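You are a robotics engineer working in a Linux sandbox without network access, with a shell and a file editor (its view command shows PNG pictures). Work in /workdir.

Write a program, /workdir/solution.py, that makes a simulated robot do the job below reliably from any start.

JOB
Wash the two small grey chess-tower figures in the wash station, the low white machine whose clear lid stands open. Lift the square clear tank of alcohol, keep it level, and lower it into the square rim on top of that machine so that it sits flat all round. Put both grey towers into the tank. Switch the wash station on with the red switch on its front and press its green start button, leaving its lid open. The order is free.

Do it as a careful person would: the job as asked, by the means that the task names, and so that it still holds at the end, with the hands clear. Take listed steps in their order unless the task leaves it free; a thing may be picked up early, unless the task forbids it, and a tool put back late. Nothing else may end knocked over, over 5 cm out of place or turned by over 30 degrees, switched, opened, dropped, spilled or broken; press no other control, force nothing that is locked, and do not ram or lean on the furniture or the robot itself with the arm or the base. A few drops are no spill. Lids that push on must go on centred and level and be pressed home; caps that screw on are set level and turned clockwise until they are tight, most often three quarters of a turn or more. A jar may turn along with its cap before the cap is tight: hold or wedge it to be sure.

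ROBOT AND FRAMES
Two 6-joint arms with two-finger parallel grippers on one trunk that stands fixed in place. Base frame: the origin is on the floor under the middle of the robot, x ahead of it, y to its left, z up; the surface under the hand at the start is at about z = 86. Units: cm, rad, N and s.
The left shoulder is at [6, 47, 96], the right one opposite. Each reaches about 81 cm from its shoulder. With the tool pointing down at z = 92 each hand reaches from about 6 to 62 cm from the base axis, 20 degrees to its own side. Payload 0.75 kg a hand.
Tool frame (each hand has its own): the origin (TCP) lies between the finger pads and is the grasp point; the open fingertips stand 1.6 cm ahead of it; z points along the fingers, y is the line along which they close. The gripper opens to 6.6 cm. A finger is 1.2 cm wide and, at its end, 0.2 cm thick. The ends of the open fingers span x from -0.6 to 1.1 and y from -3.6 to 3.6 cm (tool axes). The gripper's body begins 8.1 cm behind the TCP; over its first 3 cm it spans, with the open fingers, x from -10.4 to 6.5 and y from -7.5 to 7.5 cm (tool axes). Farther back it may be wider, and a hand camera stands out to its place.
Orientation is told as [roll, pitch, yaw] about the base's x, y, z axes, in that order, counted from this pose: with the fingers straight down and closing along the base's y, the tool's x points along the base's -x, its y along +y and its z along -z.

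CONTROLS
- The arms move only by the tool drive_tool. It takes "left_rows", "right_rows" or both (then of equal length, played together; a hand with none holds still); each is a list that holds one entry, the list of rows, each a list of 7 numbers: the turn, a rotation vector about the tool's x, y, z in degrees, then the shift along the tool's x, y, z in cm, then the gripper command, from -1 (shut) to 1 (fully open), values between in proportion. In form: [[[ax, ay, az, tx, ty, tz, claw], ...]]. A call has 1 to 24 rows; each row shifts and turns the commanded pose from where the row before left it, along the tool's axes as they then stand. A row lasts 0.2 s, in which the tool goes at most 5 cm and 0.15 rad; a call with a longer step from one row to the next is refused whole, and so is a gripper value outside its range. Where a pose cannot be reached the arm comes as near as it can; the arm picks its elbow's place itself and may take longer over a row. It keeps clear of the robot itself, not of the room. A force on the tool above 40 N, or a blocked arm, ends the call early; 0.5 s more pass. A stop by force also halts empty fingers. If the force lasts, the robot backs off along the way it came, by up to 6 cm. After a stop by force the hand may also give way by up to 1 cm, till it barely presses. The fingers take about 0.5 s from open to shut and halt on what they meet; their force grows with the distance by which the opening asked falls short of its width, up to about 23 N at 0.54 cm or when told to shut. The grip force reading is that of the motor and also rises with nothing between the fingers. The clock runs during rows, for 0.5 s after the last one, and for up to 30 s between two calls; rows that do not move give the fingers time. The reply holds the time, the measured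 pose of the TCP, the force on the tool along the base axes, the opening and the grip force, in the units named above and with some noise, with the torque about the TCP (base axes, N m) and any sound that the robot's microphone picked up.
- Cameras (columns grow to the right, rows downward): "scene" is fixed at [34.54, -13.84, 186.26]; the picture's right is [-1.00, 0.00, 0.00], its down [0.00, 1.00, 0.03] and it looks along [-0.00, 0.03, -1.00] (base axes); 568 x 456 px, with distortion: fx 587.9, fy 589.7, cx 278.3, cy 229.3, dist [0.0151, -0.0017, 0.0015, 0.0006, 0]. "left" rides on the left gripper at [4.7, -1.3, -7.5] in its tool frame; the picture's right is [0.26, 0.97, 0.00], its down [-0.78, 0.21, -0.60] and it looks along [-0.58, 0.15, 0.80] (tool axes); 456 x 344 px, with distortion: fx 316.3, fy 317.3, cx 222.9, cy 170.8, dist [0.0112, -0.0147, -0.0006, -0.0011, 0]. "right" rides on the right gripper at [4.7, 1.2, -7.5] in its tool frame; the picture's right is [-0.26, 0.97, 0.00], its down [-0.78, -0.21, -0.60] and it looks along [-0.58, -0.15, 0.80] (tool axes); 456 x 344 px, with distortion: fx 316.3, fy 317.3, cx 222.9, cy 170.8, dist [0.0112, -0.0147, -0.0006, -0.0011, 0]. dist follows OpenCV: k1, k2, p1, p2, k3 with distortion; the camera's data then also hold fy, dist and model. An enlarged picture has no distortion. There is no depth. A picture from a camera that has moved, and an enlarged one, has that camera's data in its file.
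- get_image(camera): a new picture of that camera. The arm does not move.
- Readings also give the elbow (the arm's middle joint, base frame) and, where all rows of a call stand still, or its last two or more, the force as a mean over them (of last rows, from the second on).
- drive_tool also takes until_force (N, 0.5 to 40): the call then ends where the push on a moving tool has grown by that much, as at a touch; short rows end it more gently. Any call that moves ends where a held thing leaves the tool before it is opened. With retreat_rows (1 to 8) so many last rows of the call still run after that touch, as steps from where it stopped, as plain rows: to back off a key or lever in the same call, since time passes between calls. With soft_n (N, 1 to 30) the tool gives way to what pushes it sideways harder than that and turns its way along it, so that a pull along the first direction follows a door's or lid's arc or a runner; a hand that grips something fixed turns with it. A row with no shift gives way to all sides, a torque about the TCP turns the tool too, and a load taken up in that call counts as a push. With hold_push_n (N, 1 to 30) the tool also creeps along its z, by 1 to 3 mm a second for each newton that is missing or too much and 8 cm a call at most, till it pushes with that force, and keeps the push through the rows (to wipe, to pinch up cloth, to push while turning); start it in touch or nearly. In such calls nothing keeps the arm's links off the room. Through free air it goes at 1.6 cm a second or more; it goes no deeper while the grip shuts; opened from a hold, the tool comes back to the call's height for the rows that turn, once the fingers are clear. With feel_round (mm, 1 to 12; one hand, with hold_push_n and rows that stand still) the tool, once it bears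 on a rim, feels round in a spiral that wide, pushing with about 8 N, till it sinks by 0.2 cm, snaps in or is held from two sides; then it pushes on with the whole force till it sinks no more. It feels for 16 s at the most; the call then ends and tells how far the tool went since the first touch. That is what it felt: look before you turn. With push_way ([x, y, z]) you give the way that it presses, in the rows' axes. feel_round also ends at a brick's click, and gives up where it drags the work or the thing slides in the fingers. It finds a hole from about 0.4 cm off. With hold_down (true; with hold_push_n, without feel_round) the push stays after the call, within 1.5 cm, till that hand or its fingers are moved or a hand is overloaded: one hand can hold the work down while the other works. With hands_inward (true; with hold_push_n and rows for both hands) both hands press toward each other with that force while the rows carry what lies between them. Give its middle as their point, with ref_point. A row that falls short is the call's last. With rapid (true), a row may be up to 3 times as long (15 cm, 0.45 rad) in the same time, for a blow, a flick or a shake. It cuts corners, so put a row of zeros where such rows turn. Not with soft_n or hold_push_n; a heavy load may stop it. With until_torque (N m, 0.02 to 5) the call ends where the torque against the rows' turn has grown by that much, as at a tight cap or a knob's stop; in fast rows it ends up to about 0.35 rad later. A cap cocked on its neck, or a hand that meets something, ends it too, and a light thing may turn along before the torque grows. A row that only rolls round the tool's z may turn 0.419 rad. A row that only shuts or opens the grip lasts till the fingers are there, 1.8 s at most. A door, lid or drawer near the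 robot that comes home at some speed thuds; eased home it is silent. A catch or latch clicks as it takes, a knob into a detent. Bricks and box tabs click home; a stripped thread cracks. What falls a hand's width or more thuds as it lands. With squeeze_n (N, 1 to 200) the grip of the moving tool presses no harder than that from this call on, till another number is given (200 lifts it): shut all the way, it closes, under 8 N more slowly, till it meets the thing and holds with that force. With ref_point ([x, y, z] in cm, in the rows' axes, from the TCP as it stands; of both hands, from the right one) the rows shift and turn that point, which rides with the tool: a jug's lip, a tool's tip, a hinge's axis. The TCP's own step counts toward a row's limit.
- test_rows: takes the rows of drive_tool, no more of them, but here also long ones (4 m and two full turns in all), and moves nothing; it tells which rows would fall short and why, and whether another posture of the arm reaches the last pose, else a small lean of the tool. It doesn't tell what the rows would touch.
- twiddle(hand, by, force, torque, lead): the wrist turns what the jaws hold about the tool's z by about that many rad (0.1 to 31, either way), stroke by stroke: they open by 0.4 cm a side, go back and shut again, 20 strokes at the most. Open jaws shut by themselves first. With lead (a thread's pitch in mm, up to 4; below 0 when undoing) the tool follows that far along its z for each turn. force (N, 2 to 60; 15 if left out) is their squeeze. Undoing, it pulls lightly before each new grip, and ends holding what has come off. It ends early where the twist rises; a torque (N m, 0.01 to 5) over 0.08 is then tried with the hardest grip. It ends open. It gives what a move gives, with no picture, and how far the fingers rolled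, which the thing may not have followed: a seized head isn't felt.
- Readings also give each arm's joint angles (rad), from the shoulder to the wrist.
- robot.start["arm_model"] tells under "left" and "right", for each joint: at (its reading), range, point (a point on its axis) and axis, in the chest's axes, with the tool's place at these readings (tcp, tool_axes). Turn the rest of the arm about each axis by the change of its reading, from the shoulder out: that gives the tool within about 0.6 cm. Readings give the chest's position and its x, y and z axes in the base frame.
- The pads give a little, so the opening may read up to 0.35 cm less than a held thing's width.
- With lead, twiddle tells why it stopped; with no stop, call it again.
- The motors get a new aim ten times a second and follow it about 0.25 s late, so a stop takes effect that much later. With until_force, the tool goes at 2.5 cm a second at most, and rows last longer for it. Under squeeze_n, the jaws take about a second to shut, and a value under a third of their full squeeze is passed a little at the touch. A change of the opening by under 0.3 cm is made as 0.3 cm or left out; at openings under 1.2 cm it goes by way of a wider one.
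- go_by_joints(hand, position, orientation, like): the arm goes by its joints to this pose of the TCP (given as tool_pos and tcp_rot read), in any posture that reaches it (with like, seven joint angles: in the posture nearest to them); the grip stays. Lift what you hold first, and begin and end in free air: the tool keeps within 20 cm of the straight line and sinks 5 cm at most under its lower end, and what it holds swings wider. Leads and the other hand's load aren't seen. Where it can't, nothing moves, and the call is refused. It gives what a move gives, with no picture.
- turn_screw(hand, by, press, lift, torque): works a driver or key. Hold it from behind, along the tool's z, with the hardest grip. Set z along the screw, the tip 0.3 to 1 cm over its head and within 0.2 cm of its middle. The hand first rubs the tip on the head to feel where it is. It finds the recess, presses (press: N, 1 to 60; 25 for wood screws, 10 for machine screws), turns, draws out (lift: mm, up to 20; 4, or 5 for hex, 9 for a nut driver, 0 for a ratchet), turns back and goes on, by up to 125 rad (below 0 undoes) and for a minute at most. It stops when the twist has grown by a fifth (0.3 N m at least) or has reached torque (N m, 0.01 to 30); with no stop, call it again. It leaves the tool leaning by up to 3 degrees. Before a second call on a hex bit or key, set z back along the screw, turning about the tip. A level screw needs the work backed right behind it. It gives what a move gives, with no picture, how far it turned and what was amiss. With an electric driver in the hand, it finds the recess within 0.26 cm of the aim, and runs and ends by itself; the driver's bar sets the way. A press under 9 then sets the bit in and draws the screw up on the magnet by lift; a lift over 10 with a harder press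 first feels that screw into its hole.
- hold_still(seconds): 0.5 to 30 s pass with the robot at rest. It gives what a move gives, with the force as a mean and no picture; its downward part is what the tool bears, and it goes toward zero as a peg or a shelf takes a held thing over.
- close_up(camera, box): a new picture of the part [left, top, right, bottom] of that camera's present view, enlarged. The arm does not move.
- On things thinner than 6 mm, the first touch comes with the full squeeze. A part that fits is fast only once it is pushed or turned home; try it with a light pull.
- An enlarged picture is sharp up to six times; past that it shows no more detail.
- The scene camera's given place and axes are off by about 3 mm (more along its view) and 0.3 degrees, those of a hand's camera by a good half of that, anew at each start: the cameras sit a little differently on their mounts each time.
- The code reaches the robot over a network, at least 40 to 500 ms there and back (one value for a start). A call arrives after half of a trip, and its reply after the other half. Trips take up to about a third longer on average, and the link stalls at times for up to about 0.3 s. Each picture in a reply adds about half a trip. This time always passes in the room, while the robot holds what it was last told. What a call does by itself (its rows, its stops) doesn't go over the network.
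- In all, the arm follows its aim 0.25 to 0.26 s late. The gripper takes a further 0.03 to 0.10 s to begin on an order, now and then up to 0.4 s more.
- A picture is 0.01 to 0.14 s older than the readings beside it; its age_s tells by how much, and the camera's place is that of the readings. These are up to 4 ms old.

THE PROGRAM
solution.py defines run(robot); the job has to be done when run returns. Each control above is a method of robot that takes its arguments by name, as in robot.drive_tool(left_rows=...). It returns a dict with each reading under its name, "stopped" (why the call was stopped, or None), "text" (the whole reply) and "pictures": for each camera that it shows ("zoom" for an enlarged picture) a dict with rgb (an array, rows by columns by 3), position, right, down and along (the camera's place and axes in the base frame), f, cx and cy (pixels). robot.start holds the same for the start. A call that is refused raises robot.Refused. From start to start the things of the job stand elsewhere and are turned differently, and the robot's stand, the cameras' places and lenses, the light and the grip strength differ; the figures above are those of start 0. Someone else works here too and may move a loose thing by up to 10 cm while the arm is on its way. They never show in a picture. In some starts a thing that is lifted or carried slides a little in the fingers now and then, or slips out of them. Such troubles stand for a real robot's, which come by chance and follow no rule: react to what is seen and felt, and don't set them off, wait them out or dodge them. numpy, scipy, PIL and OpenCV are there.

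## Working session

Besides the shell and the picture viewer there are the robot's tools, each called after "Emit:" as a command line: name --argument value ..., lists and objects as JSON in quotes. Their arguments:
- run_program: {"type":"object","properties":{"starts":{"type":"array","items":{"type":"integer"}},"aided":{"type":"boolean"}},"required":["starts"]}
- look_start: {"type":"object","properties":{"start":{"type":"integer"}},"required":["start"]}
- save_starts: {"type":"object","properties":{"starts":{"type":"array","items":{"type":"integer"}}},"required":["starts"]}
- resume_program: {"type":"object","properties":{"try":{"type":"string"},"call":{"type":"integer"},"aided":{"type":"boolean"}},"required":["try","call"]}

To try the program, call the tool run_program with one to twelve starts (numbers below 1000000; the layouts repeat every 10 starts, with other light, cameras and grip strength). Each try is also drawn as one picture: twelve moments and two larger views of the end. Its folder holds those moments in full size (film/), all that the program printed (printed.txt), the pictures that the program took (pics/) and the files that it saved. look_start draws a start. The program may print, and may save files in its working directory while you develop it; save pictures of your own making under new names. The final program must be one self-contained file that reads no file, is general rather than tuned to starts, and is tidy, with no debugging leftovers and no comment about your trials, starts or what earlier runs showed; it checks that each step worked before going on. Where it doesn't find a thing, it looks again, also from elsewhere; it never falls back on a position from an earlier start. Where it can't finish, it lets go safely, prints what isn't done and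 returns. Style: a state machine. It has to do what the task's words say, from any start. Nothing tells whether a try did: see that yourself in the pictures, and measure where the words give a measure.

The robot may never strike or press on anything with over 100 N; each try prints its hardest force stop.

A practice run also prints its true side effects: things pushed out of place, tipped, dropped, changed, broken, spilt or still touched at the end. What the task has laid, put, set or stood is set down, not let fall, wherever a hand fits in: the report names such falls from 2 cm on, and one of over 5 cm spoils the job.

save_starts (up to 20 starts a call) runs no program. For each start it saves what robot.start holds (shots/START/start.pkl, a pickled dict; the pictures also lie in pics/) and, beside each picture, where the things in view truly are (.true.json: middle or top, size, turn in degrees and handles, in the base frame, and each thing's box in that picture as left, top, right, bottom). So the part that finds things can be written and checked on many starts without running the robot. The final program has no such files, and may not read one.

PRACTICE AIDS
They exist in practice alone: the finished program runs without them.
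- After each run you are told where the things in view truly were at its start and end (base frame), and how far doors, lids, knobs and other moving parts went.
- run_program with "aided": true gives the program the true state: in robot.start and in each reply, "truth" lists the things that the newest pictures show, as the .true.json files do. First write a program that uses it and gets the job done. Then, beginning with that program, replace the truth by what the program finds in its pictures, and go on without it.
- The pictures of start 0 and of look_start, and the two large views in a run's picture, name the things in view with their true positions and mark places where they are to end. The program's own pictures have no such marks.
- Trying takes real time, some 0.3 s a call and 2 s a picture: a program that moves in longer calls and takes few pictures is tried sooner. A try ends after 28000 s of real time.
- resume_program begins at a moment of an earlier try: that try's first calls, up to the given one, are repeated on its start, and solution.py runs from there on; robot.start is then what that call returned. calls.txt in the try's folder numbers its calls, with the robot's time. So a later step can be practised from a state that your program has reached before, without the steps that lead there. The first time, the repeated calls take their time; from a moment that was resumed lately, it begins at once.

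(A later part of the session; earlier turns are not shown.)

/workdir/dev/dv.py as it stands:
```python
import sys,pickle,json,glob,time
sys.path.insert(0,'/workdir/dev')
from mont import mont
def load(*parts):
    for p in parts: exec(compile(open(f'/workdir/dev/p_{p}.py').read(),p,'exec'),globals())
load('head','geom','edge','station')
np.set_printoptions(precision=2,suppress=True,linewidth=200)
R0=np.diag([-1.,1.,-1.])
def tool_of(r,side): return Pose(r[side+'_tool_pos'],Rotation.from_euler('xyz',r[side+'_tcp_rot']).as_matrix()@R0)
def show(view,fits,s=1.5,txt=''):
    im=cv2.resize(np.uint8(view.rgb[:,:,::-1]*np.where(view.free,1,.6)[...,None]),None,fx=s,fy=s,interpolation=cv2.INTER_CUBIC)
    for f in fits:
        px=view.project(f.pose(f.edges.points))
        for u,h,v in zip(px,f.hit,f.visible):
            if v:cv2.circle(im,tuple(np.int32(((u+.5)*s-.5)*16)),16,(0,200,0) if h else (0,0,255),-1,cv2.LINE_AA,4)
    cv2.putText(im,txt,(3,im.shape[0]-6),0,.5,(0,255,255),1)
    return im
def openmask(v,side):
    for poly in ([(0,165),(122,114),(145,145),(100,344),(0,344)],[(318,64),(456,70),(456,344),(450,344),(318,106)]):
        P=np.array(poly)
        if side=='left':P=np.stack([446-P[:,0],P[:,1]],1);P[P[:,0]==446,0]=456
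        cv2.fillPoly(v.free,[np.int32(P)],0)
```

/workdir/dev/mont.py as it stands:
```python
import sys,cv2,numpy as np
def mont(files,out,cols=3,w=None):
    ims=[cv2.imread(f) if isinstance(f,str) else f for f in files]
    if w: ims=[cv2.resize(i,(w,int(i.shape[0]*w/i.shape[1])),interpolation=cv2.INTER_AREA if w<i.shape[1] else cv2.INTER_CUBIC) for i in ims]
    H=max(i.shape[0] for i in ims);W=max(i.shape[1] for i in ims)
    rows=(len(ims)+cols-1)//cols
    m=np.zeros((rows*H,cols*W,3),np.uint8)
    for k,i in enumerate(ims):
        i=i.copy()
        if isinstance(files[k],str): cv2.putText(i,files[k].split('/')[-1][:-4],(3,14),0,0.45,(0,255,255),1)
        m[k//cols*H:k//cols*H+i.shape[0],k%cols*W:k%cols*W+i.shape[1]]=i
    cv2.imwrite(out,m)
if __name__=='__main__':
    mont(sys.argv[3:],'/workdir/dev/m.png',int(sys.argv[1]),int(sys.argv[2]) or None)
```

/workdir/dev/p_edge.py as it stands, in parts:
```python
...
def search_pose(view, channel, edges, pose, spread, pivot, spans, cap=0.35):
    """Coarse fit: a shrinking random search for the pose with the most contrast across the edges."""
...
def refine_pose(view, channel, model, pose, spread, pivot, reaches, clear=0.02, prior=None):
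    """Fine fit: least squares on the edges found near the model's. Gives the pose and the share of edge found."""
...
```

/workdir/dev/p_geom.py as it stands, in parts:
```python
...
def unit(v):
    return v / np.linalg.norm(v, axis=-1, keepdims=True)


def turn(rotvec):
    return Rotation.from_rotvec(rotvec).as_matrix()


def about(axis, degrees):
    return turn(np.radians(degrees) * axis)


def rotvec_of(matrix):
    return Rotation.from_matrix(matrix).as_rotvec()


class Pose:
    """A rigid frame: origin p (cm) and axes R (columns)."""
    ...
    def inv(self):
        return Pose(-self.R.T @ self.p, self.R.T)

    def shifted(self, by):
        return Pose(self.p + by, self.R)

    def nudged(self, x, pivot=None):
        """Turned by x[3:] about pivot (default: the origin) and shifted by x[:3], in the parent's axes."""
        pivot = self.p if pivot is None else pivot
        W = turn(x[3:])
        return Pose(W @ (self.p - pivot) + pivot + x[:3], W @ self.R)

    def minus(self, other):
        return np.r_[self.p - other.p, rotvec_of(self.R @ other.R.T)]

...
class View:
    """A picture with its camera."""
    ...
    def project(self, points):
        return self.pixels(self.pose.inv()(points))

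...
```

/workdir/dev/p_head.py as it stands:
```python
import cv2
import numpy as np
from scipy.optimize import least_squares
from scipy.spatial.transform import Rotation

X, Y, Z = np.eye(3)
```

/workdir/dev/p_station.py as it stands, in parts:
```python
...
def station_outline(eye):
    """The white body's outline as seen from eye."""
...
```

View /workdir/dev/m.png

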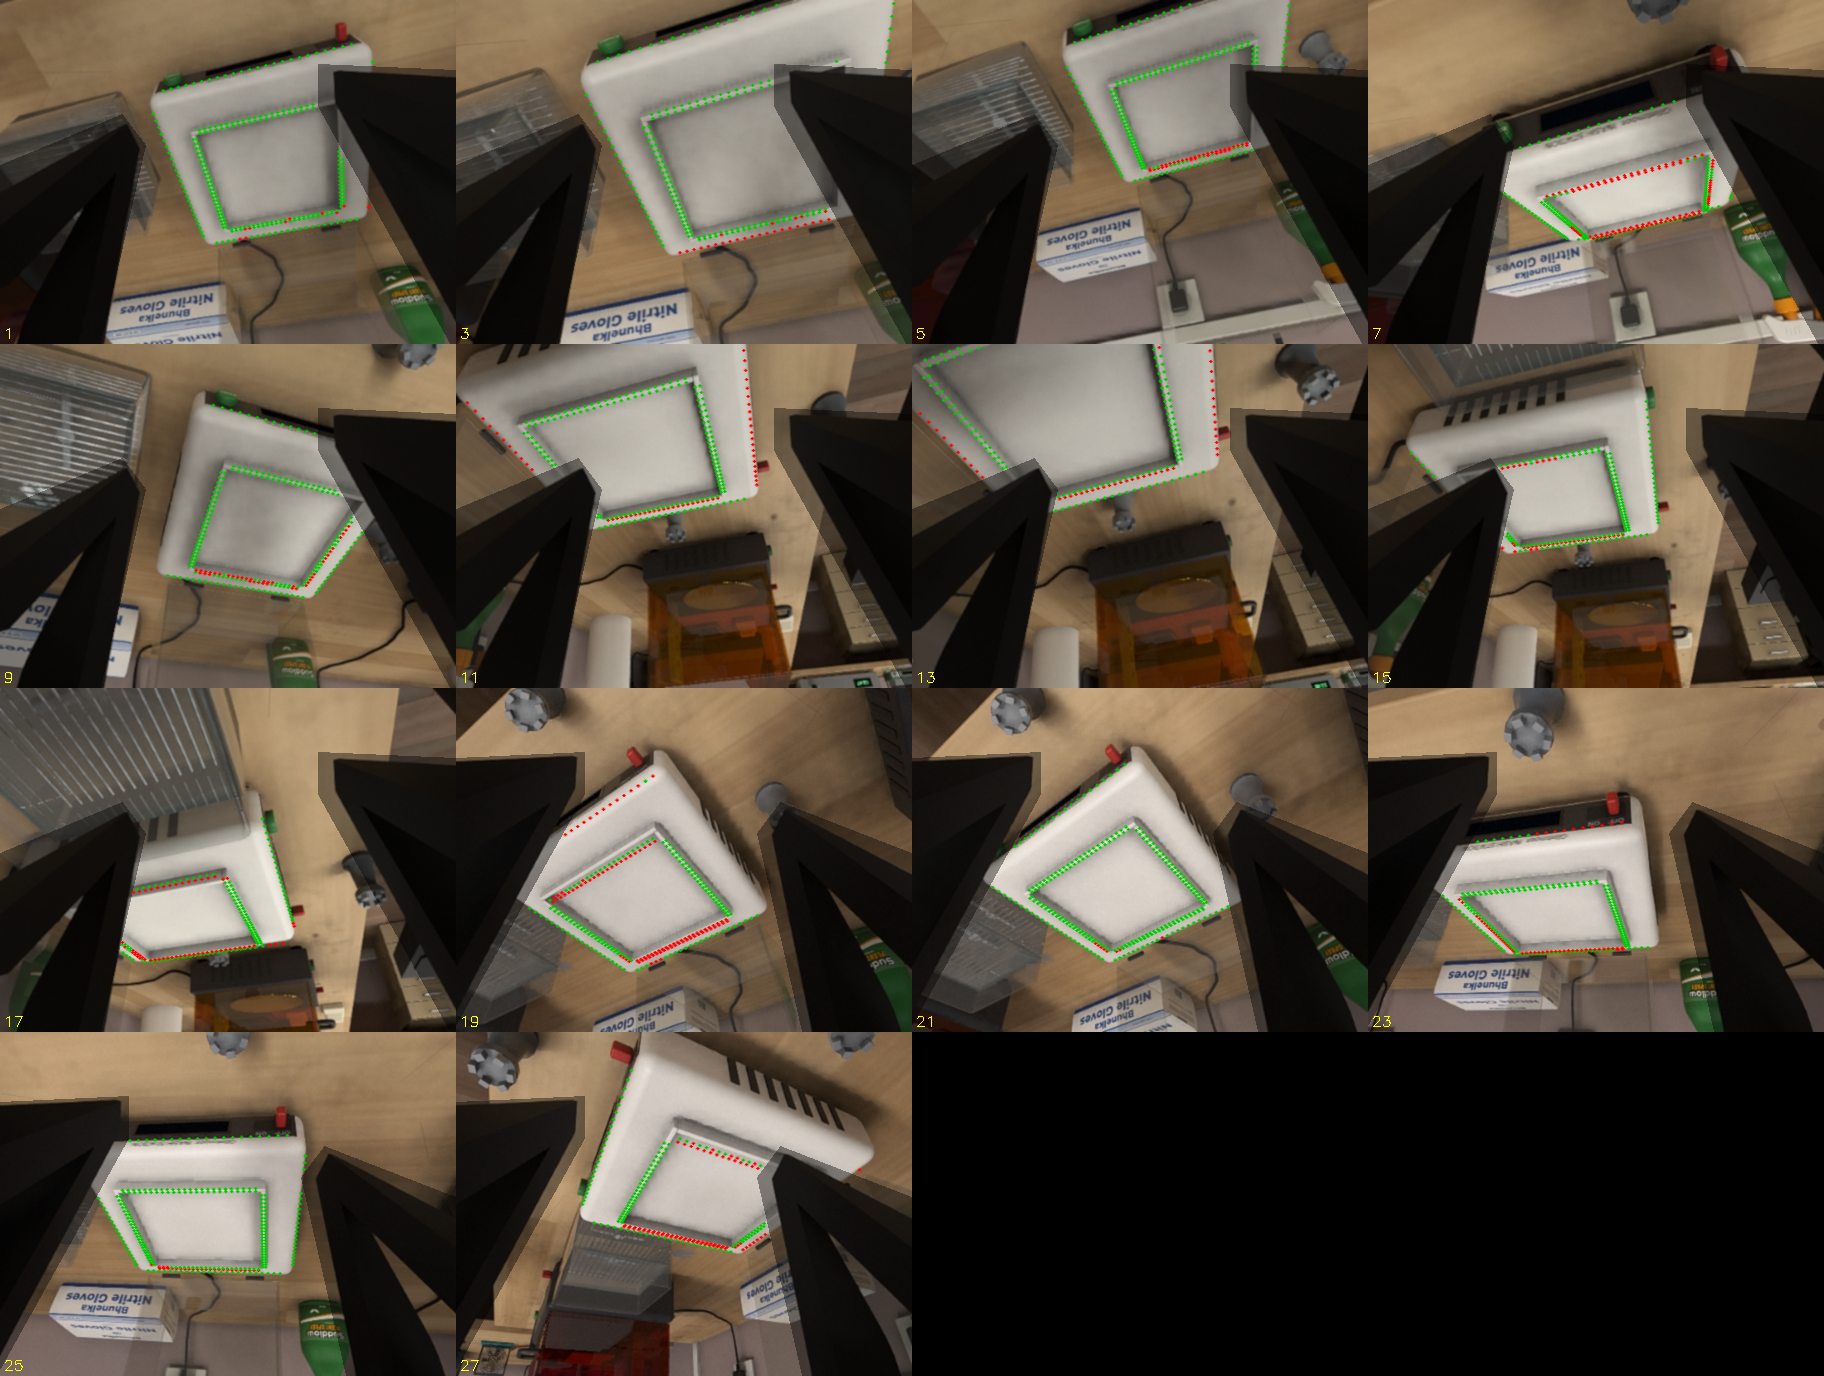

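```bash
cd /workdir/dev
cat > p_arm.py <<'EOF'


# ---------------------------------------------------------------- the arms

DOWN = np.diag([-1.0, 1.0, -1.0])
JOINTS = [0, 1, 3, 4, 5, 6]
FULL_GAP = 6.6


class Chain:
    """The kinematics of one arm."""

    def __init__(self, start, side):
        model = start["arm_model"][side]
        chest = Pose(start["chest position"], Rotation.from_matrix(np.array(start["chest axes"]).T).as_matrix())
        self.rest = np.array(model["at"])[JOINTS]
        self.limits = np.array(model["range"])[JOINTS]
        self.points = chest(np.array(model["point"])[JOINTS])
        self.axes = unit(np.array(model["axis"])[JOINTS] @ chest.R.T)
        self.tool = chest @ Pose(model["tcp"], Rotation.from_matrix(np.array(model["tool_axes"]).T).as_matrix())
        self.shoulder = self.points[1]
        self.wrist = self.tool.inv()(self.points[4])
        self.length = np.linalg.norm(self.points[2] - self.points[1]) + np.linalg.norm(self.points[4] - self.points[2])

    def forward(self, q):
        """The tool's pose, the joints' places and the Jacobian."""
        frame, points, axes = Pose(), [], []
        for point, axis, W in zip(self.points, self.axes, turn(self.axes * (q - self.rest)[:, None])):
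            points.append(frame(point))
            axes.append(frame.R @ axis)
            frame = frame @ Pose(point - W @ point, W)
        tool, points, axes = frame @ self.tool, np.array(points), np.array(axes)
        return tool, points, np.vstack([np.cross(axes, tool.p - points).T, axes.T])

    def slack(self, pose):
        """How far the arm is from being stretched straight at this pose."""
        return self.length - np.linalg.norm(pose(self.wrist) - self.shoulder)

    def solve(self, pose, near, margin=0.0):
        """Joint angles for the pose in the posture of near, or None."""
        if self.slack(pose) < 0.1:
            return None
        q = np.array(near, float)
        for _ in range(40):
            tool, _, jacobian = self.forward(q)
            step = np.linalg.solve(jacobian, pose.minus(tool))
            q += step * min(1, 0.35 / max(np.abs(step).max(), 1e-9))
            q[2] = max(q[2], 0.3)
            if np.abs(step).max() < 1e-4:
                inside = (q > self.limits[:, 0] + margin) & (q < self.limits[:, 1] - margin)
                return q if inside.all() else None
        return None


def between(a, b, step, degrees):
    """Evenly spaced poses after a up to b."""
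    d = b.minus(a)
    n = int(max(1, np.ceil(np.linalg.norm(d[:3]) / step), np.ceil(np.degrees(np.linalg.norm(d[3:])) / degrees)))
    return [a.nudged(d * k / n) for k in range(1, n + 1)]
EOF
cat > x_arm.py <<'EOF'

import pickle
np.set_printoptions(precision=2,suppress=True,linewidth=200)
LOG=[];MOV=[]
def dump(robot): pickle.dump(dict(LOG=LOG,MOV=MOV,start=robot.start),open('log.pkl','wb'))
def openmask(v,side):
    for poly in ([(0,165),(122,114),(145,145),(100,344),(0,344)],[(318,64),(456,70),(456,344),(450,344),(318,106)]):
        P=np.array(poly)
        if side=='left':P=np.stack([446-P[:,0],P[:,1]],1);P[P[:,0]==446,0]=456
        cv2.fillPoly(v.free,[np.int32(P)],0)
class Arm:
    def __init__(s,robot,side):
        s.robot=robot;s.side=side;s.chain=Chain(robot.start,side);s.take(robot.start);s.aim=s.tool;s.grip=1.;s.err=np.zeros(6)
    def take(s,r):
        s.r=r;s.tool=Pose(r[s.side+'_tool_pos'],Rotation.from_euler('xyz',r[s.side+'_tcp_rot']).as_matrix()@DOWN)
        s.F=np.array(r[s.side+'_contact_force']);s.T=np.array(r[s.side+'_ft_torque']);s.gap=r[s.side+'_finger_gap'];s.q=np.array(r[s.side+'_joint angles'])[JOINTS]
    def show(s,tag):
        e=s.tool.minus(s.aim)
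        ex=[l for l in s.r['text'].split('\n') if not l.startswith(('t:','left_','right_','chest','right joints','left joints'))]
        print(tag,'t',s.r['t'],'at',s.tool.p,'err',e[:3],np.degrees(e[3:]),'F',s.F,'T',s.T,'gap',s.gap,s.r[s.side+'_grip_force'],s.r['stopped'],ex)
    def drive(s,poses,grip=None,tag='',**kw):
        if grip is not None:s.grip=grip
        for i in range(0,len(poses),24):
            rows=[]
            for P in poses[i:i+24]:
                d=s.aim.inv()@P;rows.append([float(v) for v in [*np.degrees(rotvec_of(d.R)),*d.p,s.grip]]);s.aim=P
            r=s.robot.drive_tool(**{s.side+'_rows':[rows]},**kw);s.take(r)
            MOV.append(dict(tag=tag,side=s.side,aim=(s.aim.p,s.aim.R),r={k:v for k,v in r.items() if k not in('pictures','truth')}))
            if r['stopped'] or 'out of reach' in r['text']:
                s.show('STOP '+tag);s.aim=s.tool;return r
        if tag:s.show(tag)
        return r
    def go(s,P=None,grip=None,step=3,deg=6,tail=0,**kw):
        P=s.aim if P is None else P
        return s.drive(between(s.aim,P,step,deg)+[P]*tail,grip,**kw)
    def fix(s,P,n=2,tag='',**kw):
        for k in range(n):
            s.go(s.aim.nudged(P.minus(s.tool)),step=.5,deg=1,tail=1,**kw)
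        if tag:e=s.tool.minus(P);print(tag,'left over',e[:3],np.degrees(e[3:]))
    def reading(s,P): return P.nudged(-s.err)
    def pic(s,tag='',cam=None,box=None):
        r=s.robot.get_image(camera=cam or s.side) if box is None else s.robot.close_up(camera=cam or s.side,box=[int(v) for v in box])
        LOG.append(dict(tag=tag,side=s.side,cam=cam or s.side,last={k:v for k,v in s.r.items() if k not in('pictures','truth')},r=r))
        s.truth={t['name']:t for t in r.get('truth',[])}
        return View(list(r['pictures'].values())[0])
    def calib(s,S):
        v=s.pic('calib');openmask(v,s.side);sp=np.r_[[.6]*3,np.radians([3]*3)]
        P=search_pose(v,v.rgb[...,2],station_outline(S.inv()(v.pose.p)),S,sp,s.tool.p,[20,12,7,4,2.5])
        f=refine_pose(v,v.rgb[...,1:].mean(2),station_edges,P,sp*2,s.tool.p,[6,4,3,2,2],prior=S)
        s.err=(S@f.pose.inv()@s.tool).minus(s.tool);print('calib',s.side,'%.2f'%f.share,s.err[:3],np.degrees(s.err[3:]))
def box_of(v,P,m=10):
    u=v.project(P);return [*np.maximum(u.min(0)-m,0),*np.minimum(u.max(0)+m,v.size)]
def cube(c,h,z0,z1): return np.array([[c[0]+a*h,c[1]+b*h,z] for a in(-1,1) for b in(-1,1) for z in(z0,z1)])
EOF
cat > e3.py <<'EOF'
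def run(robot):
    a=Arm(robot,'right');b=Arm(robot,'left')
    T={t['name']:t for t in robot.start['truth']}
    c=np.array(T['wash station']['centre']);c[2]=0;S=Pose(c+[0,0,92]);t=np.array(T['wash tank']['centre']);t[2]=0
    sv=View(robot.start['pictures']['scene'])
    def tank(tag,cam='scene'):
        a.pic(tag,'scene',box_of(sv,cube(a.tool.p+[6.5,0,0],9,a.tool.p[2]-8,a.tool.p[2]+2),0));k=a.truth.get('wash tank');print(tag,k and {x:k[x] for x in k if x not in('name','size','box')});return k
    b.go(Pose([28,20,114],DOWN));b.go(Pose(c+[-10,16,108],about(Z,-55)@DOWN))
    Rg=about(X,10)@about(Z,90)@DOWN
    a.go(Pose(t+[-8,3,108],Rg));a.go(Pose(t+[-6.5,8,105],Rg));a.calib(S)
    G=Pose(t+[-6.35,0,94],Rg)
    a.go(a.reading(G.shifted([0,0,5])),grip=0);a.fix(a.reading(G.shifted([0,0,5])),tag='pre');a.pic('pre')
    a.go(a.aim.shifted([0,0,-5]),step=1);a.fix(a.reading(G),tag='at');a.pic('at');tank('at')
    a.go(grip=-1,tail=3,tag='shut');a.pic('shut');tank('shut')
    for k in range(3):
        a.go(a.aim.shifted([0,0,1.5]),step=.4,tag='lift');tank('lift')
    a.pic('lifted')
    a.go(a.aim.shifted([0,0,6]),step=.7,tag='lift');tank('lift');b.pic('far')
    H=a.aim.shifted(c-t)
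    a.go(H,step=1,tag='over');tank('over');a.pic('over')
    v=b.pic('over');b.pic('over',box=box_of(v,cube(c,8,92,105)))
    dump(robot)
EOF
cat p_head.py p_geom.py p_edge.py p_station.py p_arm.py x_arm.py e3.py > ../solution.py
```

```text
(no output)
```

Emit:
run_program --starts '[4]' --aided true

```text
start 4: the program ran to its end; ended at 38 s after 32 calls; force stops 0; side effects: wash tank is still touched; picture: runs/005_start4/film.png
truly, at the start (base frame, cm): wash tank middle [47.0, -29.0, 91.0], turned 180.0 degrees; wash station tank seat top [51.0, -8.0, 92.0], turned -90.0 degrees; sticky tower figure middle [31.9, -3.3, 88.6], turned -113.0 degrees; washed tower figure middle [51.8, 8.5, 88.6], turned 52.0 degrees; wash station power switch middle [39.4, 0.4, 89.1], slid to 0.0 (shut 0.0, open 1.4); wash station start button middle [39.8, -15.9, 89.1], slid to -0.0 (shut 0.0, open 0.3); uv chamber start button middle [39.1, 21.6, 89.1], slid to -0.0 (shut 0.0, open 0.3); uv chamber lid middle [49.9, 30.0, 101.7], turned to -0.0 degrees (shut 0.0, open 92.0); wash station middle [51.0, -8.0, 89.6], turned -90.0 degrees; resin printer power switch middle [39.1, -42.1, 89.1], slid to 0.0 (shut 0.0, open 1.4); resin printer lid middle [50.9, -50.5, 108.3], turned to -0.0 degrees (shut 0.0, open 92.0); uv chamber middle [50.0, 30.0, 96.0], turned -90.0 degrees; wash station lid middle [68.8, -8.0, 102.9], turned to 92.0 degrees (shut 0.0, open 92.0); uv chamber power switch middle [38.7, 38.9, 89.1], slid to 0.0 (shut 0.0, open 1.4)
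truly, at the end (base frame, cm): wash tank middle [50.3, -7.8, 98.6], turned -180.0 degrees; sticky tower figure middle [31.9, -3.3, 88.6], turned -113.0 degrees; washed tower figure middle [51.8, 8.5, 88.6], turned 52.0 degrees; wash station power switch middle [39.4, 0.4, 89.1], slid to 0.0 (shut 0.0, open 1.4); wash station middle [51.0, -8.0, 89.6], turned -90.0 degrees; wash station lid middle [68.8, -8.0, 102.9], turned to 92.0 degrees (shut 0.0, open 92.0); uv chamber lid middle [49.9, 30.0, 101.7], turned to -0.0 degrees (shut 0.0, open 92.0); uv chamber middle [50.0, 30.0, 96.0], turned -90.0 degrees; uv chamber power switch middle [38.7, 38.9, 89.1], slid to 0.0 (shut 0.0, open 1.4); resin printer power switch middle [39.1, -42.1, 89.1], slid to 0.0 (shut 0.0, open 1.4); wash station cord middle [80.5, -13.8, 87.8]; small spray bottle middle [83.0, 10.0, 97.2], turned -90.0 degrees; second small spray bottle trigger middle [83.0, 13.0, 104.0], turned to -0.0 degrees (shut 0.0, open 20.0); resin printer lid middle [50.9, -50.5, 108.3], turned to -0.0 degrees (shut 0.0, open 92.0)
truly, parts that move: wash station power switch slides from 0 (shut) to 14 (open) mm: 0 at the start, 0 to 0 on the way, 0 at the end; wash station start button slides from 0 (shut) to 3 (open) mm: -0 at the start, -0 to -0 on the way, -0 at the end; uv chamber start button slides from 0 (shut) to 3 (open) mm: -0 at the start, -0 to -0 on the way, -0 at the end; uv chamber lid turns from 0 (shut) to 92 (open) degrees: -0 at the start, -0 to -0 on the way, -0 at the end; resin printer power switch slides from 0 (shut) to 14 (open) mm: 0 at the start, 0 to 0 on the way, 0 at the end; resin printer lid turns from 0 (shut) to 92 (open) degrees: -0 at the start, -0 to -0 on the way, -0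 at the end; wash station lid turns from 0 (shut) to 92 (open) degrees: 92 at the start, 92 to 92 on the way, 92 at the end; uv chamber power switch slides from 0 (shut) to 14 (open) mm: 0 at the start, 0 to 0 on the way, 0 at the end
STOP  t 4.6 at [ 40.03   8.9  108.79] err [-0.97  0.9   0.79] [-0.63 -0.11  3.78] F [-3.2  3.   0.2] T [0.14 0.01 0.1 ] gap 6.6 0.1 None ['left hand out of reach, approached as far as the arm can: row 10 (row 10: the arm is stretched; short by 1.2 cm and 0.052 rad)']
calib right 0.86 [ 0.47  0.18 -0.32] [ 0.79 -1.41  0.37]
pre left over [-0.03 -0.03  0.01] [ 0.2  -0.05  0.09]
at left over [-0.    0.   -0.14] [-0.09  0.29  0.03]
at {'centre': [47.0, -29.0, 91.0], 'yaw': 180.0, 'tilt': 0, 'foot_top_z': [86.0, 96.0]}
shut t 21.7 at [ 40.25 -29.19  94.21] err [0.01 0.03 0.13] [ 0.41  0.14 -0.19] F [-5.6 -3.9  0.4] T [ 0.34 -0.2  -0.12] gap 0.27 27.7 None []
shut {'centre': [46.6, -29.0, 91.0], 'yaw': 180.0, 'tilt': 0, 'foot_top_z': [86.0, 96.0]}
lift t 23.9 at [ 39.99 -29.26  94.71] err [-0.25 -0.04 -0.87] [-0.09  1.39 -0.29] F [ -7.4  -4.2 -13.1] T [ 0.45 -0.16 -0.1 ] gap 0.27 27.7 None []
lift {'centre': [46.2, -29.1, 91.3], 'yaw': 180.0, 'tilt': 2, 'foot_top_z': [86.0, 96.5]}
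lift t 25.8 at [ 39.98 -29.28  95.59] err [-0.26 -0.06 -1.49] [-0.53  2.3  -0.33] F [ -2.6  -1.4 -14.8] T [ 0.4  -0.05 -0.11] gap 0.33 27.9 None []
lift {'centre': [46.0, -29.2, 91.7], 'yaw': -180.0, 'tilt': 6, 'foot_top_z': [86.0, 97.4]}
lift t 27.7 at [ 39.92 -29.31  96.53] err [-0.32 -0.09 -2.05] [-0.8   3.22 -0.21] F [ -0.6   0.  -18.4] T [ 0.27  0.19 -0.09] gap 0.39 27.7 None []
lift {'centre': [45.7, -29.1, 92.2], 'yaw': -179.0, 'tilt': 11, 'foot_top_z': [86.0, 98.3]}
lift t 31.0 at [ 40.3  -29.14 102.01] err [ 0.06  0.08 -2.57] [-1.25  3.91 -0.24] F [  4.7   1.3 -20.2] T [ 0.23  0.34 -0.08] gap 0.42 27.8 None []
lift {'centre': [46.1, -29.0, 97.6], 'yaw': -179.0, 'tilt': 12, 'foot_top_z': [91.3, 103.8]}
over t 36.9 at [ 44.46  -8.19 103.48] err [ 0.22  0.03 -1.1 ] [-1.18  1.35 -0.48] F [-22.5 -21.2 -20.3] T [ 0.19  0.39 -0.05] gap 0.42 27.9 None []
over {'centre': [50.3, -7.8, 98.6], 'yaw': -180.0, 'tilt': 10, 'foot_top_z': [92.3, 105.0]}
```

```bash
cd /workdir && ls runs/005_start4/pics/*.png | xargs -n1 basename | tr '\n' ' '; python3 - <<'EOF'
import sys,pickle;sys.path.insert(0,'dev')
from mont import mont
D=pickle.load(open('runs/005_start4/log.pkl','rb'))
L=D['LOG'];print([(i,l['tag'],l['cam']) for i,l in enumerate(L)])
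mont([list(L[i]['r']['pictures'].values())[0]['rgb'][:,:,::-1].copy() for i in (1,2,4,9,11,12,13,14,15)],'dev/m.png',3,580)
EOF
```

```text
000_left.png 000_right.png 000_scene.png 006_right.png 011_right.png 015_right.png 017_zoom.png 019_right.png 020_zoom.png 022_zoom.png 025_zoom.png 027_zoom.png 028_right.png 031_zoom.png 032_left.png 035_zoom.png 036_right.png 037_left.png 038_zoom.png [(0, 'calib', 'right'), (1, 'pre', 'right'), (2, 'at', 'right'), (3, 'at', 'scene'), (4, 'shut', 'right'), (5, 'shut', 'scene'), (6, 'lift', 'scene'), (7, 'lift', 'scene'), (8, 'lift', 'scene'), (9, 'lifted', 'right'), (10, 'lift', 'scene'), (11, 'far', 'left'), (12, 'over', 'scene'), (13, 'over', 'right'), (14, 'over', 'left'), (15, 'over', 'left')]
```

View /workdir/dev/m.png

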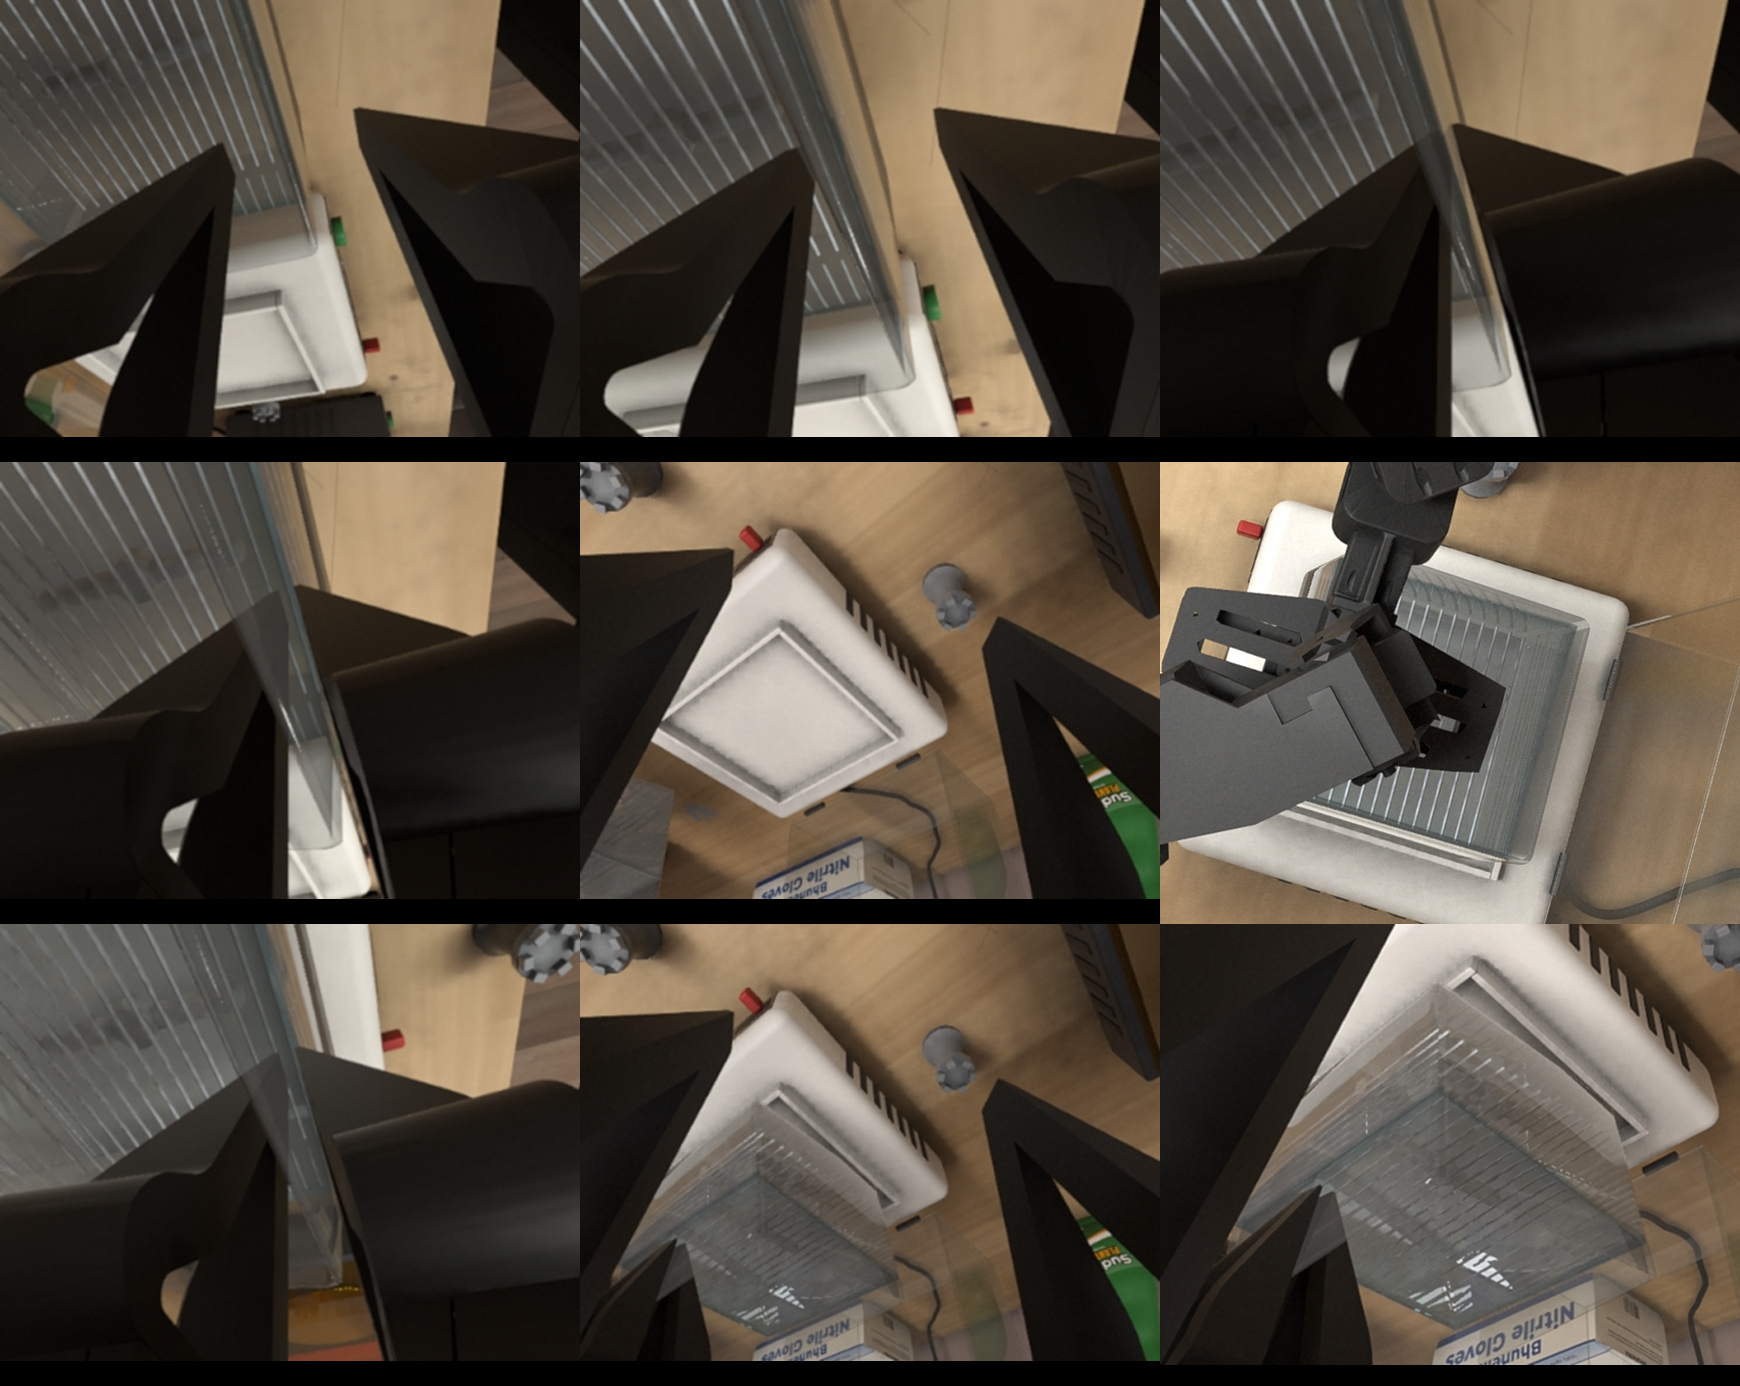

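```bash
cd /workdir/dev
cat > e4.py <<'EOF'
def run(robot):
    a=Arm(robot,'right');b=Arm(robot,'left')
    T={t['name']:t for t in robot.start['truth']}
    c=np.array(T['wash station']['centre']);c[2]=0;S=Pose(c+[0,0,92]);t=np.array(T['wash tank']['centre']);t[2]=0
    sv=View(robot.start['pictures']['scene'])
    def tank(tag,cam='scene'):
        a.pic(tag,'scene',box_of(sv,cube(a.tool.p+[6.5,0,0],9,a.tool.p[2]-8,a.tool.p[2]+2),0));k=a.truth.get('wash tank');print('  ',tag,k and [k[x] for x in k if x not in('name','size','box')],'tool rot',np.degrees(rotvec_of(a.tool.R@G0.R.T)));return k
    Rg=about(X,10)@about(Z,90)@DOWN
    a.go(Pose(t+[-8,3,108],Rg));a.go(Pose(t+[-6.5,8,105],Rg));a.calib(S)
    for depth in (1,2.7,3.5,4.5):
        G=Pose(t+[-6.3,0,96-depth],Rg);G0=a.reading(G)
        a.go(G0.shifted([0,0,depth+3]),grip=-.2);a.fix(G0.shifted([0,0,depth+3]),1)
        a.go(a.aim.shifted([0,0,-depth-3]),step=1);a.fix(G0,tag='at %s'%depth)
        a.go(grip=-1,tail=3,tag='shut');tank('shut');A=a.aim
        a.go(A.nudged(np.r_[0,0,4.5,0,np.radians(-10),0]),step=.3,deg=1,tag='lift');tank('lift');a.pic('lift')
        a.go(tail=15);tank('wait')
        a.go(a.aim.nudged(np.r_[0,0,0,0,np.radians(-3),0]),step=.3,deg=1,tag='more');tank('more')
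        a.go(A.shifted([0,0,.3]),step=.3,deg=1,tag='down');a.go(grip=-.2,tail=2);k=tank('open');t=np.array(k['centre'])*[1,1,0]
        a.go(a.aim.shifted([0,0,depth+3]),step=1)
    dump(robot)
EOF
cat p_head.py p_geom.py p_edge.py p_station.py p_arm.py x_arm.py e4.py > ../solution.py
```

```text
(no output)
```

Emit:
run_program --starts '[4]' --aided true

```text
start 4: the program ran to its end; ended at 119 s after 75 calls; force stops 0; side effects: none; picture: runs/006_start4/film.png
truly, at the start (base frame, cm): wash tank middle [47.0, -29.0, 91.0], turned 180.0 degrees; wash station tank seat top [51.0, -8.0, 92.0], turned -90.0 degrees; sticky tower figure middle [31.9, -3.3, 88.6], turned -113.0 degrees; washed tower figure middle [51.8, 8.5, 88.6], turned 52.0 degrees; wash station power switch middle [39.4, 0.4, 89.1], slid to 0.0 (shut 0.0, open 1.4); wash station start button middle [39.8, -15.9, 89.1], slid to -0.0 (shut 0.0, open 0.3); uv chamber start button middle [39.1, 21.6, 89.1], slid to -0.0 (shut 0.0, open 0.3); uv chamber lid middle [49.9, 30.0, 101.7], turned to -0.0 degrees (shut 0.0, open 92.0); wash station middle [51.0, -8.0, 89.6], turned -90.0 degrees; resin printer power switch middle [39.1, -42.1, 89.1], slid to 0.0 (shut 0.0, open 1.4); resin printer lid middle [50.9, -50.5, 108.3], turned to -0.0 degrees (shut 0.0, open 92.0); uv chamber middle [50.0, 30.0, 96.0], turned -90.0 degrees; wash station lid middle [68.8, -8.0, 102.9], turned to 92.0 degrees (shut 0.0, open 92.0); uv chamber power switch middle [38.7, 38.9, 89.1], slid to 0.0 (shut 0.0, open 1.4)
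truly, at the end (base frame, cm): wash tank middle [43.5, -29.0, 91.0], turned -180.0 degrees; wash station tank seat top [51.0, -8.0, 92.0], turned -90.0 degrees; sticky tower figure middle [31.9, -3.3, 88.6], turned -113.0 degrees; washed tower figure middle [51.8, 8.5, 88.6], turned 52.0 degrees; wash station power switch middle [39.4, 0.4, 89.1], slid to 0.0 (shut 0.0, open 1.4); wash station start button middle [39.8, -15.9, 89.1], slid to -0.0 (shut 0.0, open 0.3); resin printer power switch middle [39.1, -42.1, 89.1], slid to 0.0 (shut 0.0, open 1.4); wash station middle [51.0, -8.0, 89.6], turned -90.0 degrees; resin printer lid middle [50.9, -50.5, 108.3], turned to -0.0 degrees (shut 0.0, open 92.0); resin printer middle [51.0, -55.0, 101.0], turned -90.0 degrees; uv chamber start button middle [39.1, 21.6, 89.1], slid to -0.0 (shut 0.0, open 0.3); uv chamber lid middle [49.9, 30.0, 101.7], turned to -0.0 degrees (shut 0.0, open 92.0); wash station lid middle [68.8, -8.0, 102.9], turned to 92.0 degrees (shut 0.0, open 92.0); uv chamber middle [50.0, 30.0, 96.0], turned -90.0 degrees; uv chamber power switch middle [38.7, 38.9, 89.1], slid to 0.0 (shut 0.0, open 1.4)
truly, parts that move: wash station power switch slides from 0 (shut) to 14 (open) mm: 0 at the start, 0 to 0 on the way, 0 at the end; wash station start button slides from 0 (shut) to 3 (open) mm: -0 at the start, -0 to -0 on the way, -0 at the end; uv chamber start button slides from 0 (shut) to 3 (open) mm: -0 at the start, -0 to -0 on the way, -0 at the end; uv chamber lid turns from 0 (shut) to 92 (open) degrees: -0 at the start, -0 to -0 on the way, -0 at the end; resin printer power switch slides from 0 (shut) to 14 (open) mm: 0 at the start, 0 to 0 on the way, 0 at the end; resin printer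 lid turns from 0 (shut) to 92 (open) degrees: -0 at the start, -0 to -0 on the way, -0 at the end; wash station lid turns from 0 (shut) to 92 (open) degrees: 92 at the start, 92 to 92 on the way, 92 at the end; uv chamber power switch slides from 0 (shut) to 14 (open) mm: 0 at the start, 0 to 0 on the way, 0 at the end
 17.5   8.7 -10.2] T [-0.14  1.1   0.03] gap 0.39 27.4 None []
   more [[45.5, -29.1, 93.5], -179.0, 2, [88.3, 98.7]] tool rot [-1.54 -8.71 -0.4 ]
down t 57.1 at [ 38.92 -29.16  93.45] err [-0.32 -0.03  0.08] [0.32 0.16 0.27] F [-16.   -4.3  -3.4] T [ 0.16 -0.63 -0.1 ] gap 0.3 28.4 None []
   open [[45.2, -29.0, 91.0], -180.0, 0, [86.0, 96.0]] tool rot [-0.37  0.81  0.22]
at 3.5 left over [-0.11  0.04 -0.2 ] [0.08 0.29 0.26]
shut t 70.6 at [ 38.45 -29.19  92.68] err [ 0.01 -0.1   0.25] [ 0.6  -0.02  0.13] F [-6.6 -3.9 -0.4] T [ 0.43 -0.4  -0.1 ] gap 0.27 28.1 None []
   shut [[44.8, -29.0, 91.0], -180.0, 0, [86.0, 96.0]] tool rot [-0.26  0.18  0.12]
lift t 74.8 at [ 38.22 -29.34  95.06] err [-0.22 -0.25 -1.87] [-1.24  3.69 -0.32] F [ 17.9   7.3 -10.5] T [-0.03  0.97  0.02] gap 0.39 28.0 None []
   lift [[44.7, -29.1, 93.3], -179.0, 1, [88.2, 98.5]] tool rot [-2.13 -6.1  -0.27]
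   wait [[44.6, -29.1, 93.4], -179.0, 1, [88.2, 98.5]] tool rot [-2.18 -6.28 -0.23]
more t 81.3 at [ 38.22 -29.34  94.99] err [-0.22 -0.25 -1.94] [-0.92  3.91 -0.55] F [ 18.2   7.5 -10.6] T [-0.1   1.15 -0.01] gap 0.39 27.8 None []
   more [[44.7, -29.1, 93.6], -179.0, 2, [88.4, 98.9]] tool rot [-1.84 -8.88 -0.51]
down t 85.4 at [ 38.03 -29.15  92.75] err [-0.41 -0.06  0.02] [-0.14  0.27  0.17] F [-15.6  -5.7  -3.9] T [ 0.07 -0.54 -0.12] gap 0.27 28.0 None []
   open [[44.3, -29.0, 91.0], -180.0, 0, [86.0, 96.0]] tool rot [-1.12  0.48  0.17]
at 4.5 left over [-0.11 -0.01 -0.22] [0.08 0.29 0.09]
shut t 99.0 at [ 37.56 -29.21  91.62] err [-0.03 -0.25  0.29] [ 0.66 -0.01 -0.04] F [-9.7 -6.1  0.8] T [ 0.51 -0.35 -0.07] gap 0.27 27.9 None []
   shut [[43.9, -29.0, 91.0], -180.0, 0, [86.0, 96.0]] tool rot [ 0.02  0.18 -0.05]
lift t 103.1 at [ 37.29 -29.27  94.03] err [-0.3  -0.31 -1.8 ] [-0.95  3.76 -0.27] F [ 17.    7.4 -10.2] T [-0.11  1.16 -0.05] gap 0.39 28.3 None []
   lift [[43.7, -29.0, 93.4], -179.0, 1, [88.3, 98.5]] tool rot [-1.61 -6.05 -0.23]
   wait [[43.7, -29.0, 93.4], -179.0, 1, [88.3, 98.5]] tool rot [-1.6  -6.16 -0.13]
more t 109.7 at [ 37.25 -29.32  94.11] err [-0.34 -0.36 -1.72] [-0.86  3.69 -0.32] F [ 17.7   7.4 -11. ] T [-0.15  1.14  0.01] gap 0.39 27.5 None []
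   more [[43.7, -29.0, 93.8], -179.0, 2, [88.5, 99.0]] tool rot [-1.53 -9.11 -0.28]
down t 113.8 at [ 37.2  -29.16  91.69] err [-0.39 -0.2   0.06] [0.03 0.28 0.4 ] F [-15.4  -4.3  -4.3] T [-0.11 -0.5  -0.09] gap 0.3 27.6 None []
   open [[43.5, -29.0, 91.0], -180.0, 0, [86.0, 96.0]] tool rot [-0.6   0.47  0.28]
```

```bash
cd /workdir && cat runs/006_start4/printed.txt | head -24
```

```text
calib right 0.86 [ 0.47  0.18 -0.33] [ 0.79 -1.41  0.36]
at 1 left over [-0.14 -0.01 -0.32] [0.03 0.41 0.1 ]
shut t 14.6 at [ 40.17 -29.22  95.01] err [ 0.06 -0.03  0.18] [ 0.66 -0.02 -0.21] F [-9.1 -5.7 -0.7] T [ 0.43 -0.51 -0.16] gap 0.27 28.0 None []
   shut [[46.5, -29.1, 91.0], 180.0, 0, [86.0, 96.0]] tool rot [-0.09  0.35 -0.13]
lift t 18.6 at [ 39.98 -29.33  97.14] err [-0.13 -0.14 -2.19] [-1.18  3.86 -0.25] F [18.8  8.2 -9.7] T [-0.06  0.94  0.  ] gap 0.42 28.3 None []
   lift [[46.3, -29.1, 92.9], -179.0, 3, [87.5, 98.2]] tool rot [-1.95 -5.76 -0.11]
   wait [[46.3, -29.1, 92.9], -179.0, 3, [87.6, 98.2]] tool rot [-1.83 -5.94 -0.08]
more t 25.2 at [ 39.98 -29.38  97.27] err [-0.13 -0.19 -2.06] [-1.15  3.91 -0.46] F [ 17.1   6.3 -10.1] T [-0.09  1.13  0.04] gap 0.42 27.9 None []
   more [[46.5, -29.1, 93.3], -179.0, 0, [88.3, 98.3]] tool rot [-1.94 -8.72 -0.31]
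down t 29.3 at [ 39.77 -29.17  95.17] err [-0.34  0.02  0.04] [0.03 0.22 0.33] F [-15.5  -5.3  -6.3] T [ 0.08 -0.53 -0.08] gap 0.27 27.7 None []
   open [[46.1, -29.0, 91.0], -180.0, 0, [86.0, 96.0]] tool rot [-0.72  0.58  0.41]
at 2.7 left over [-0.13 -0.02 -0.26] [-0.09  0.24 -0.27]
shut t 42.3 at [ 39.28 -29.2   93.4 ] err [ 0.04 -0.07  0.33] [ 0.43 -0.35 -0.04] F [-8.7 -4.8  0.8] T [ 0.42 -0.39 -0.05] gap 0.27 27.4 None []
   shut [[45.6, -29.0, 91.0], -180.0, 0, [86.0, 96.0]] tool rot [-0.2   0.18 -0.1 ]
lift t 46.4 at [ 39.05 -29.35  95.53] err [-0.19 -0.22 -2.04] [-1.19  3.81 -0.33] F [ 18.2   8.1 -10.2] T [-0.11  1.1   0.02] gap 0.39 27.8 None []
   lift [[45.5, -29.1, 93.1], -179.0, 1, [87.9, 98.3]] tool rot [-1.84 -5.65 -0.33]
   wait [[45.4, -29.1, 93.1], -179.0, 1, [88.0, 98.3]] tool rot [-1.73 -5.93 -0.26]
more t 53.0 at [ 38.98 -29.32  95.61] err [-0.26 -0.19 -1.96] [-0.88  3.75 -0.38] F [ 17.5   8.7 -10.2] T [-0.14  1.1   0.03] gap 0.39 27.4 None []
   more [[45.5, -29.1, 93.5], -179.0, 2, [88.3, 98.7]] tool rot [-1.54 -8.71 -0.4 ]
down t 57.1 at [ 38.92 -29.16  93.45] err [-0.32 -0.03  0.08] [0.32 0.16 0.27] F [-16.   -4.3  -3.4] T [ 0.16 -0.63 -0.1 ] gap 0.3 28.4 None []
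   open [[45.2, -29.0, 91.0], -180.0, 0, [86.0, 96.0]] tool rot [-0.37  0.81  0.22]
at 3.5 left over [-0.11  0.04 -0.2 ] [0.08 0.29 0.26]
shut t 70.6 at [ 38.45 -29.19  92.68] err [ 0.01 -0.1   0.25] [ 0.6  -0.02  0.13] F [-6.6 -3.9 -0.4] T [ 0.43 -0.4  -0.1 ] gap 0.27 28.1 None []
   shut [[44.8, -29.0, 91.0], -180.0, 0, [86.0, 96.0]] tool rot [-0.26  0.18  0.12]
```

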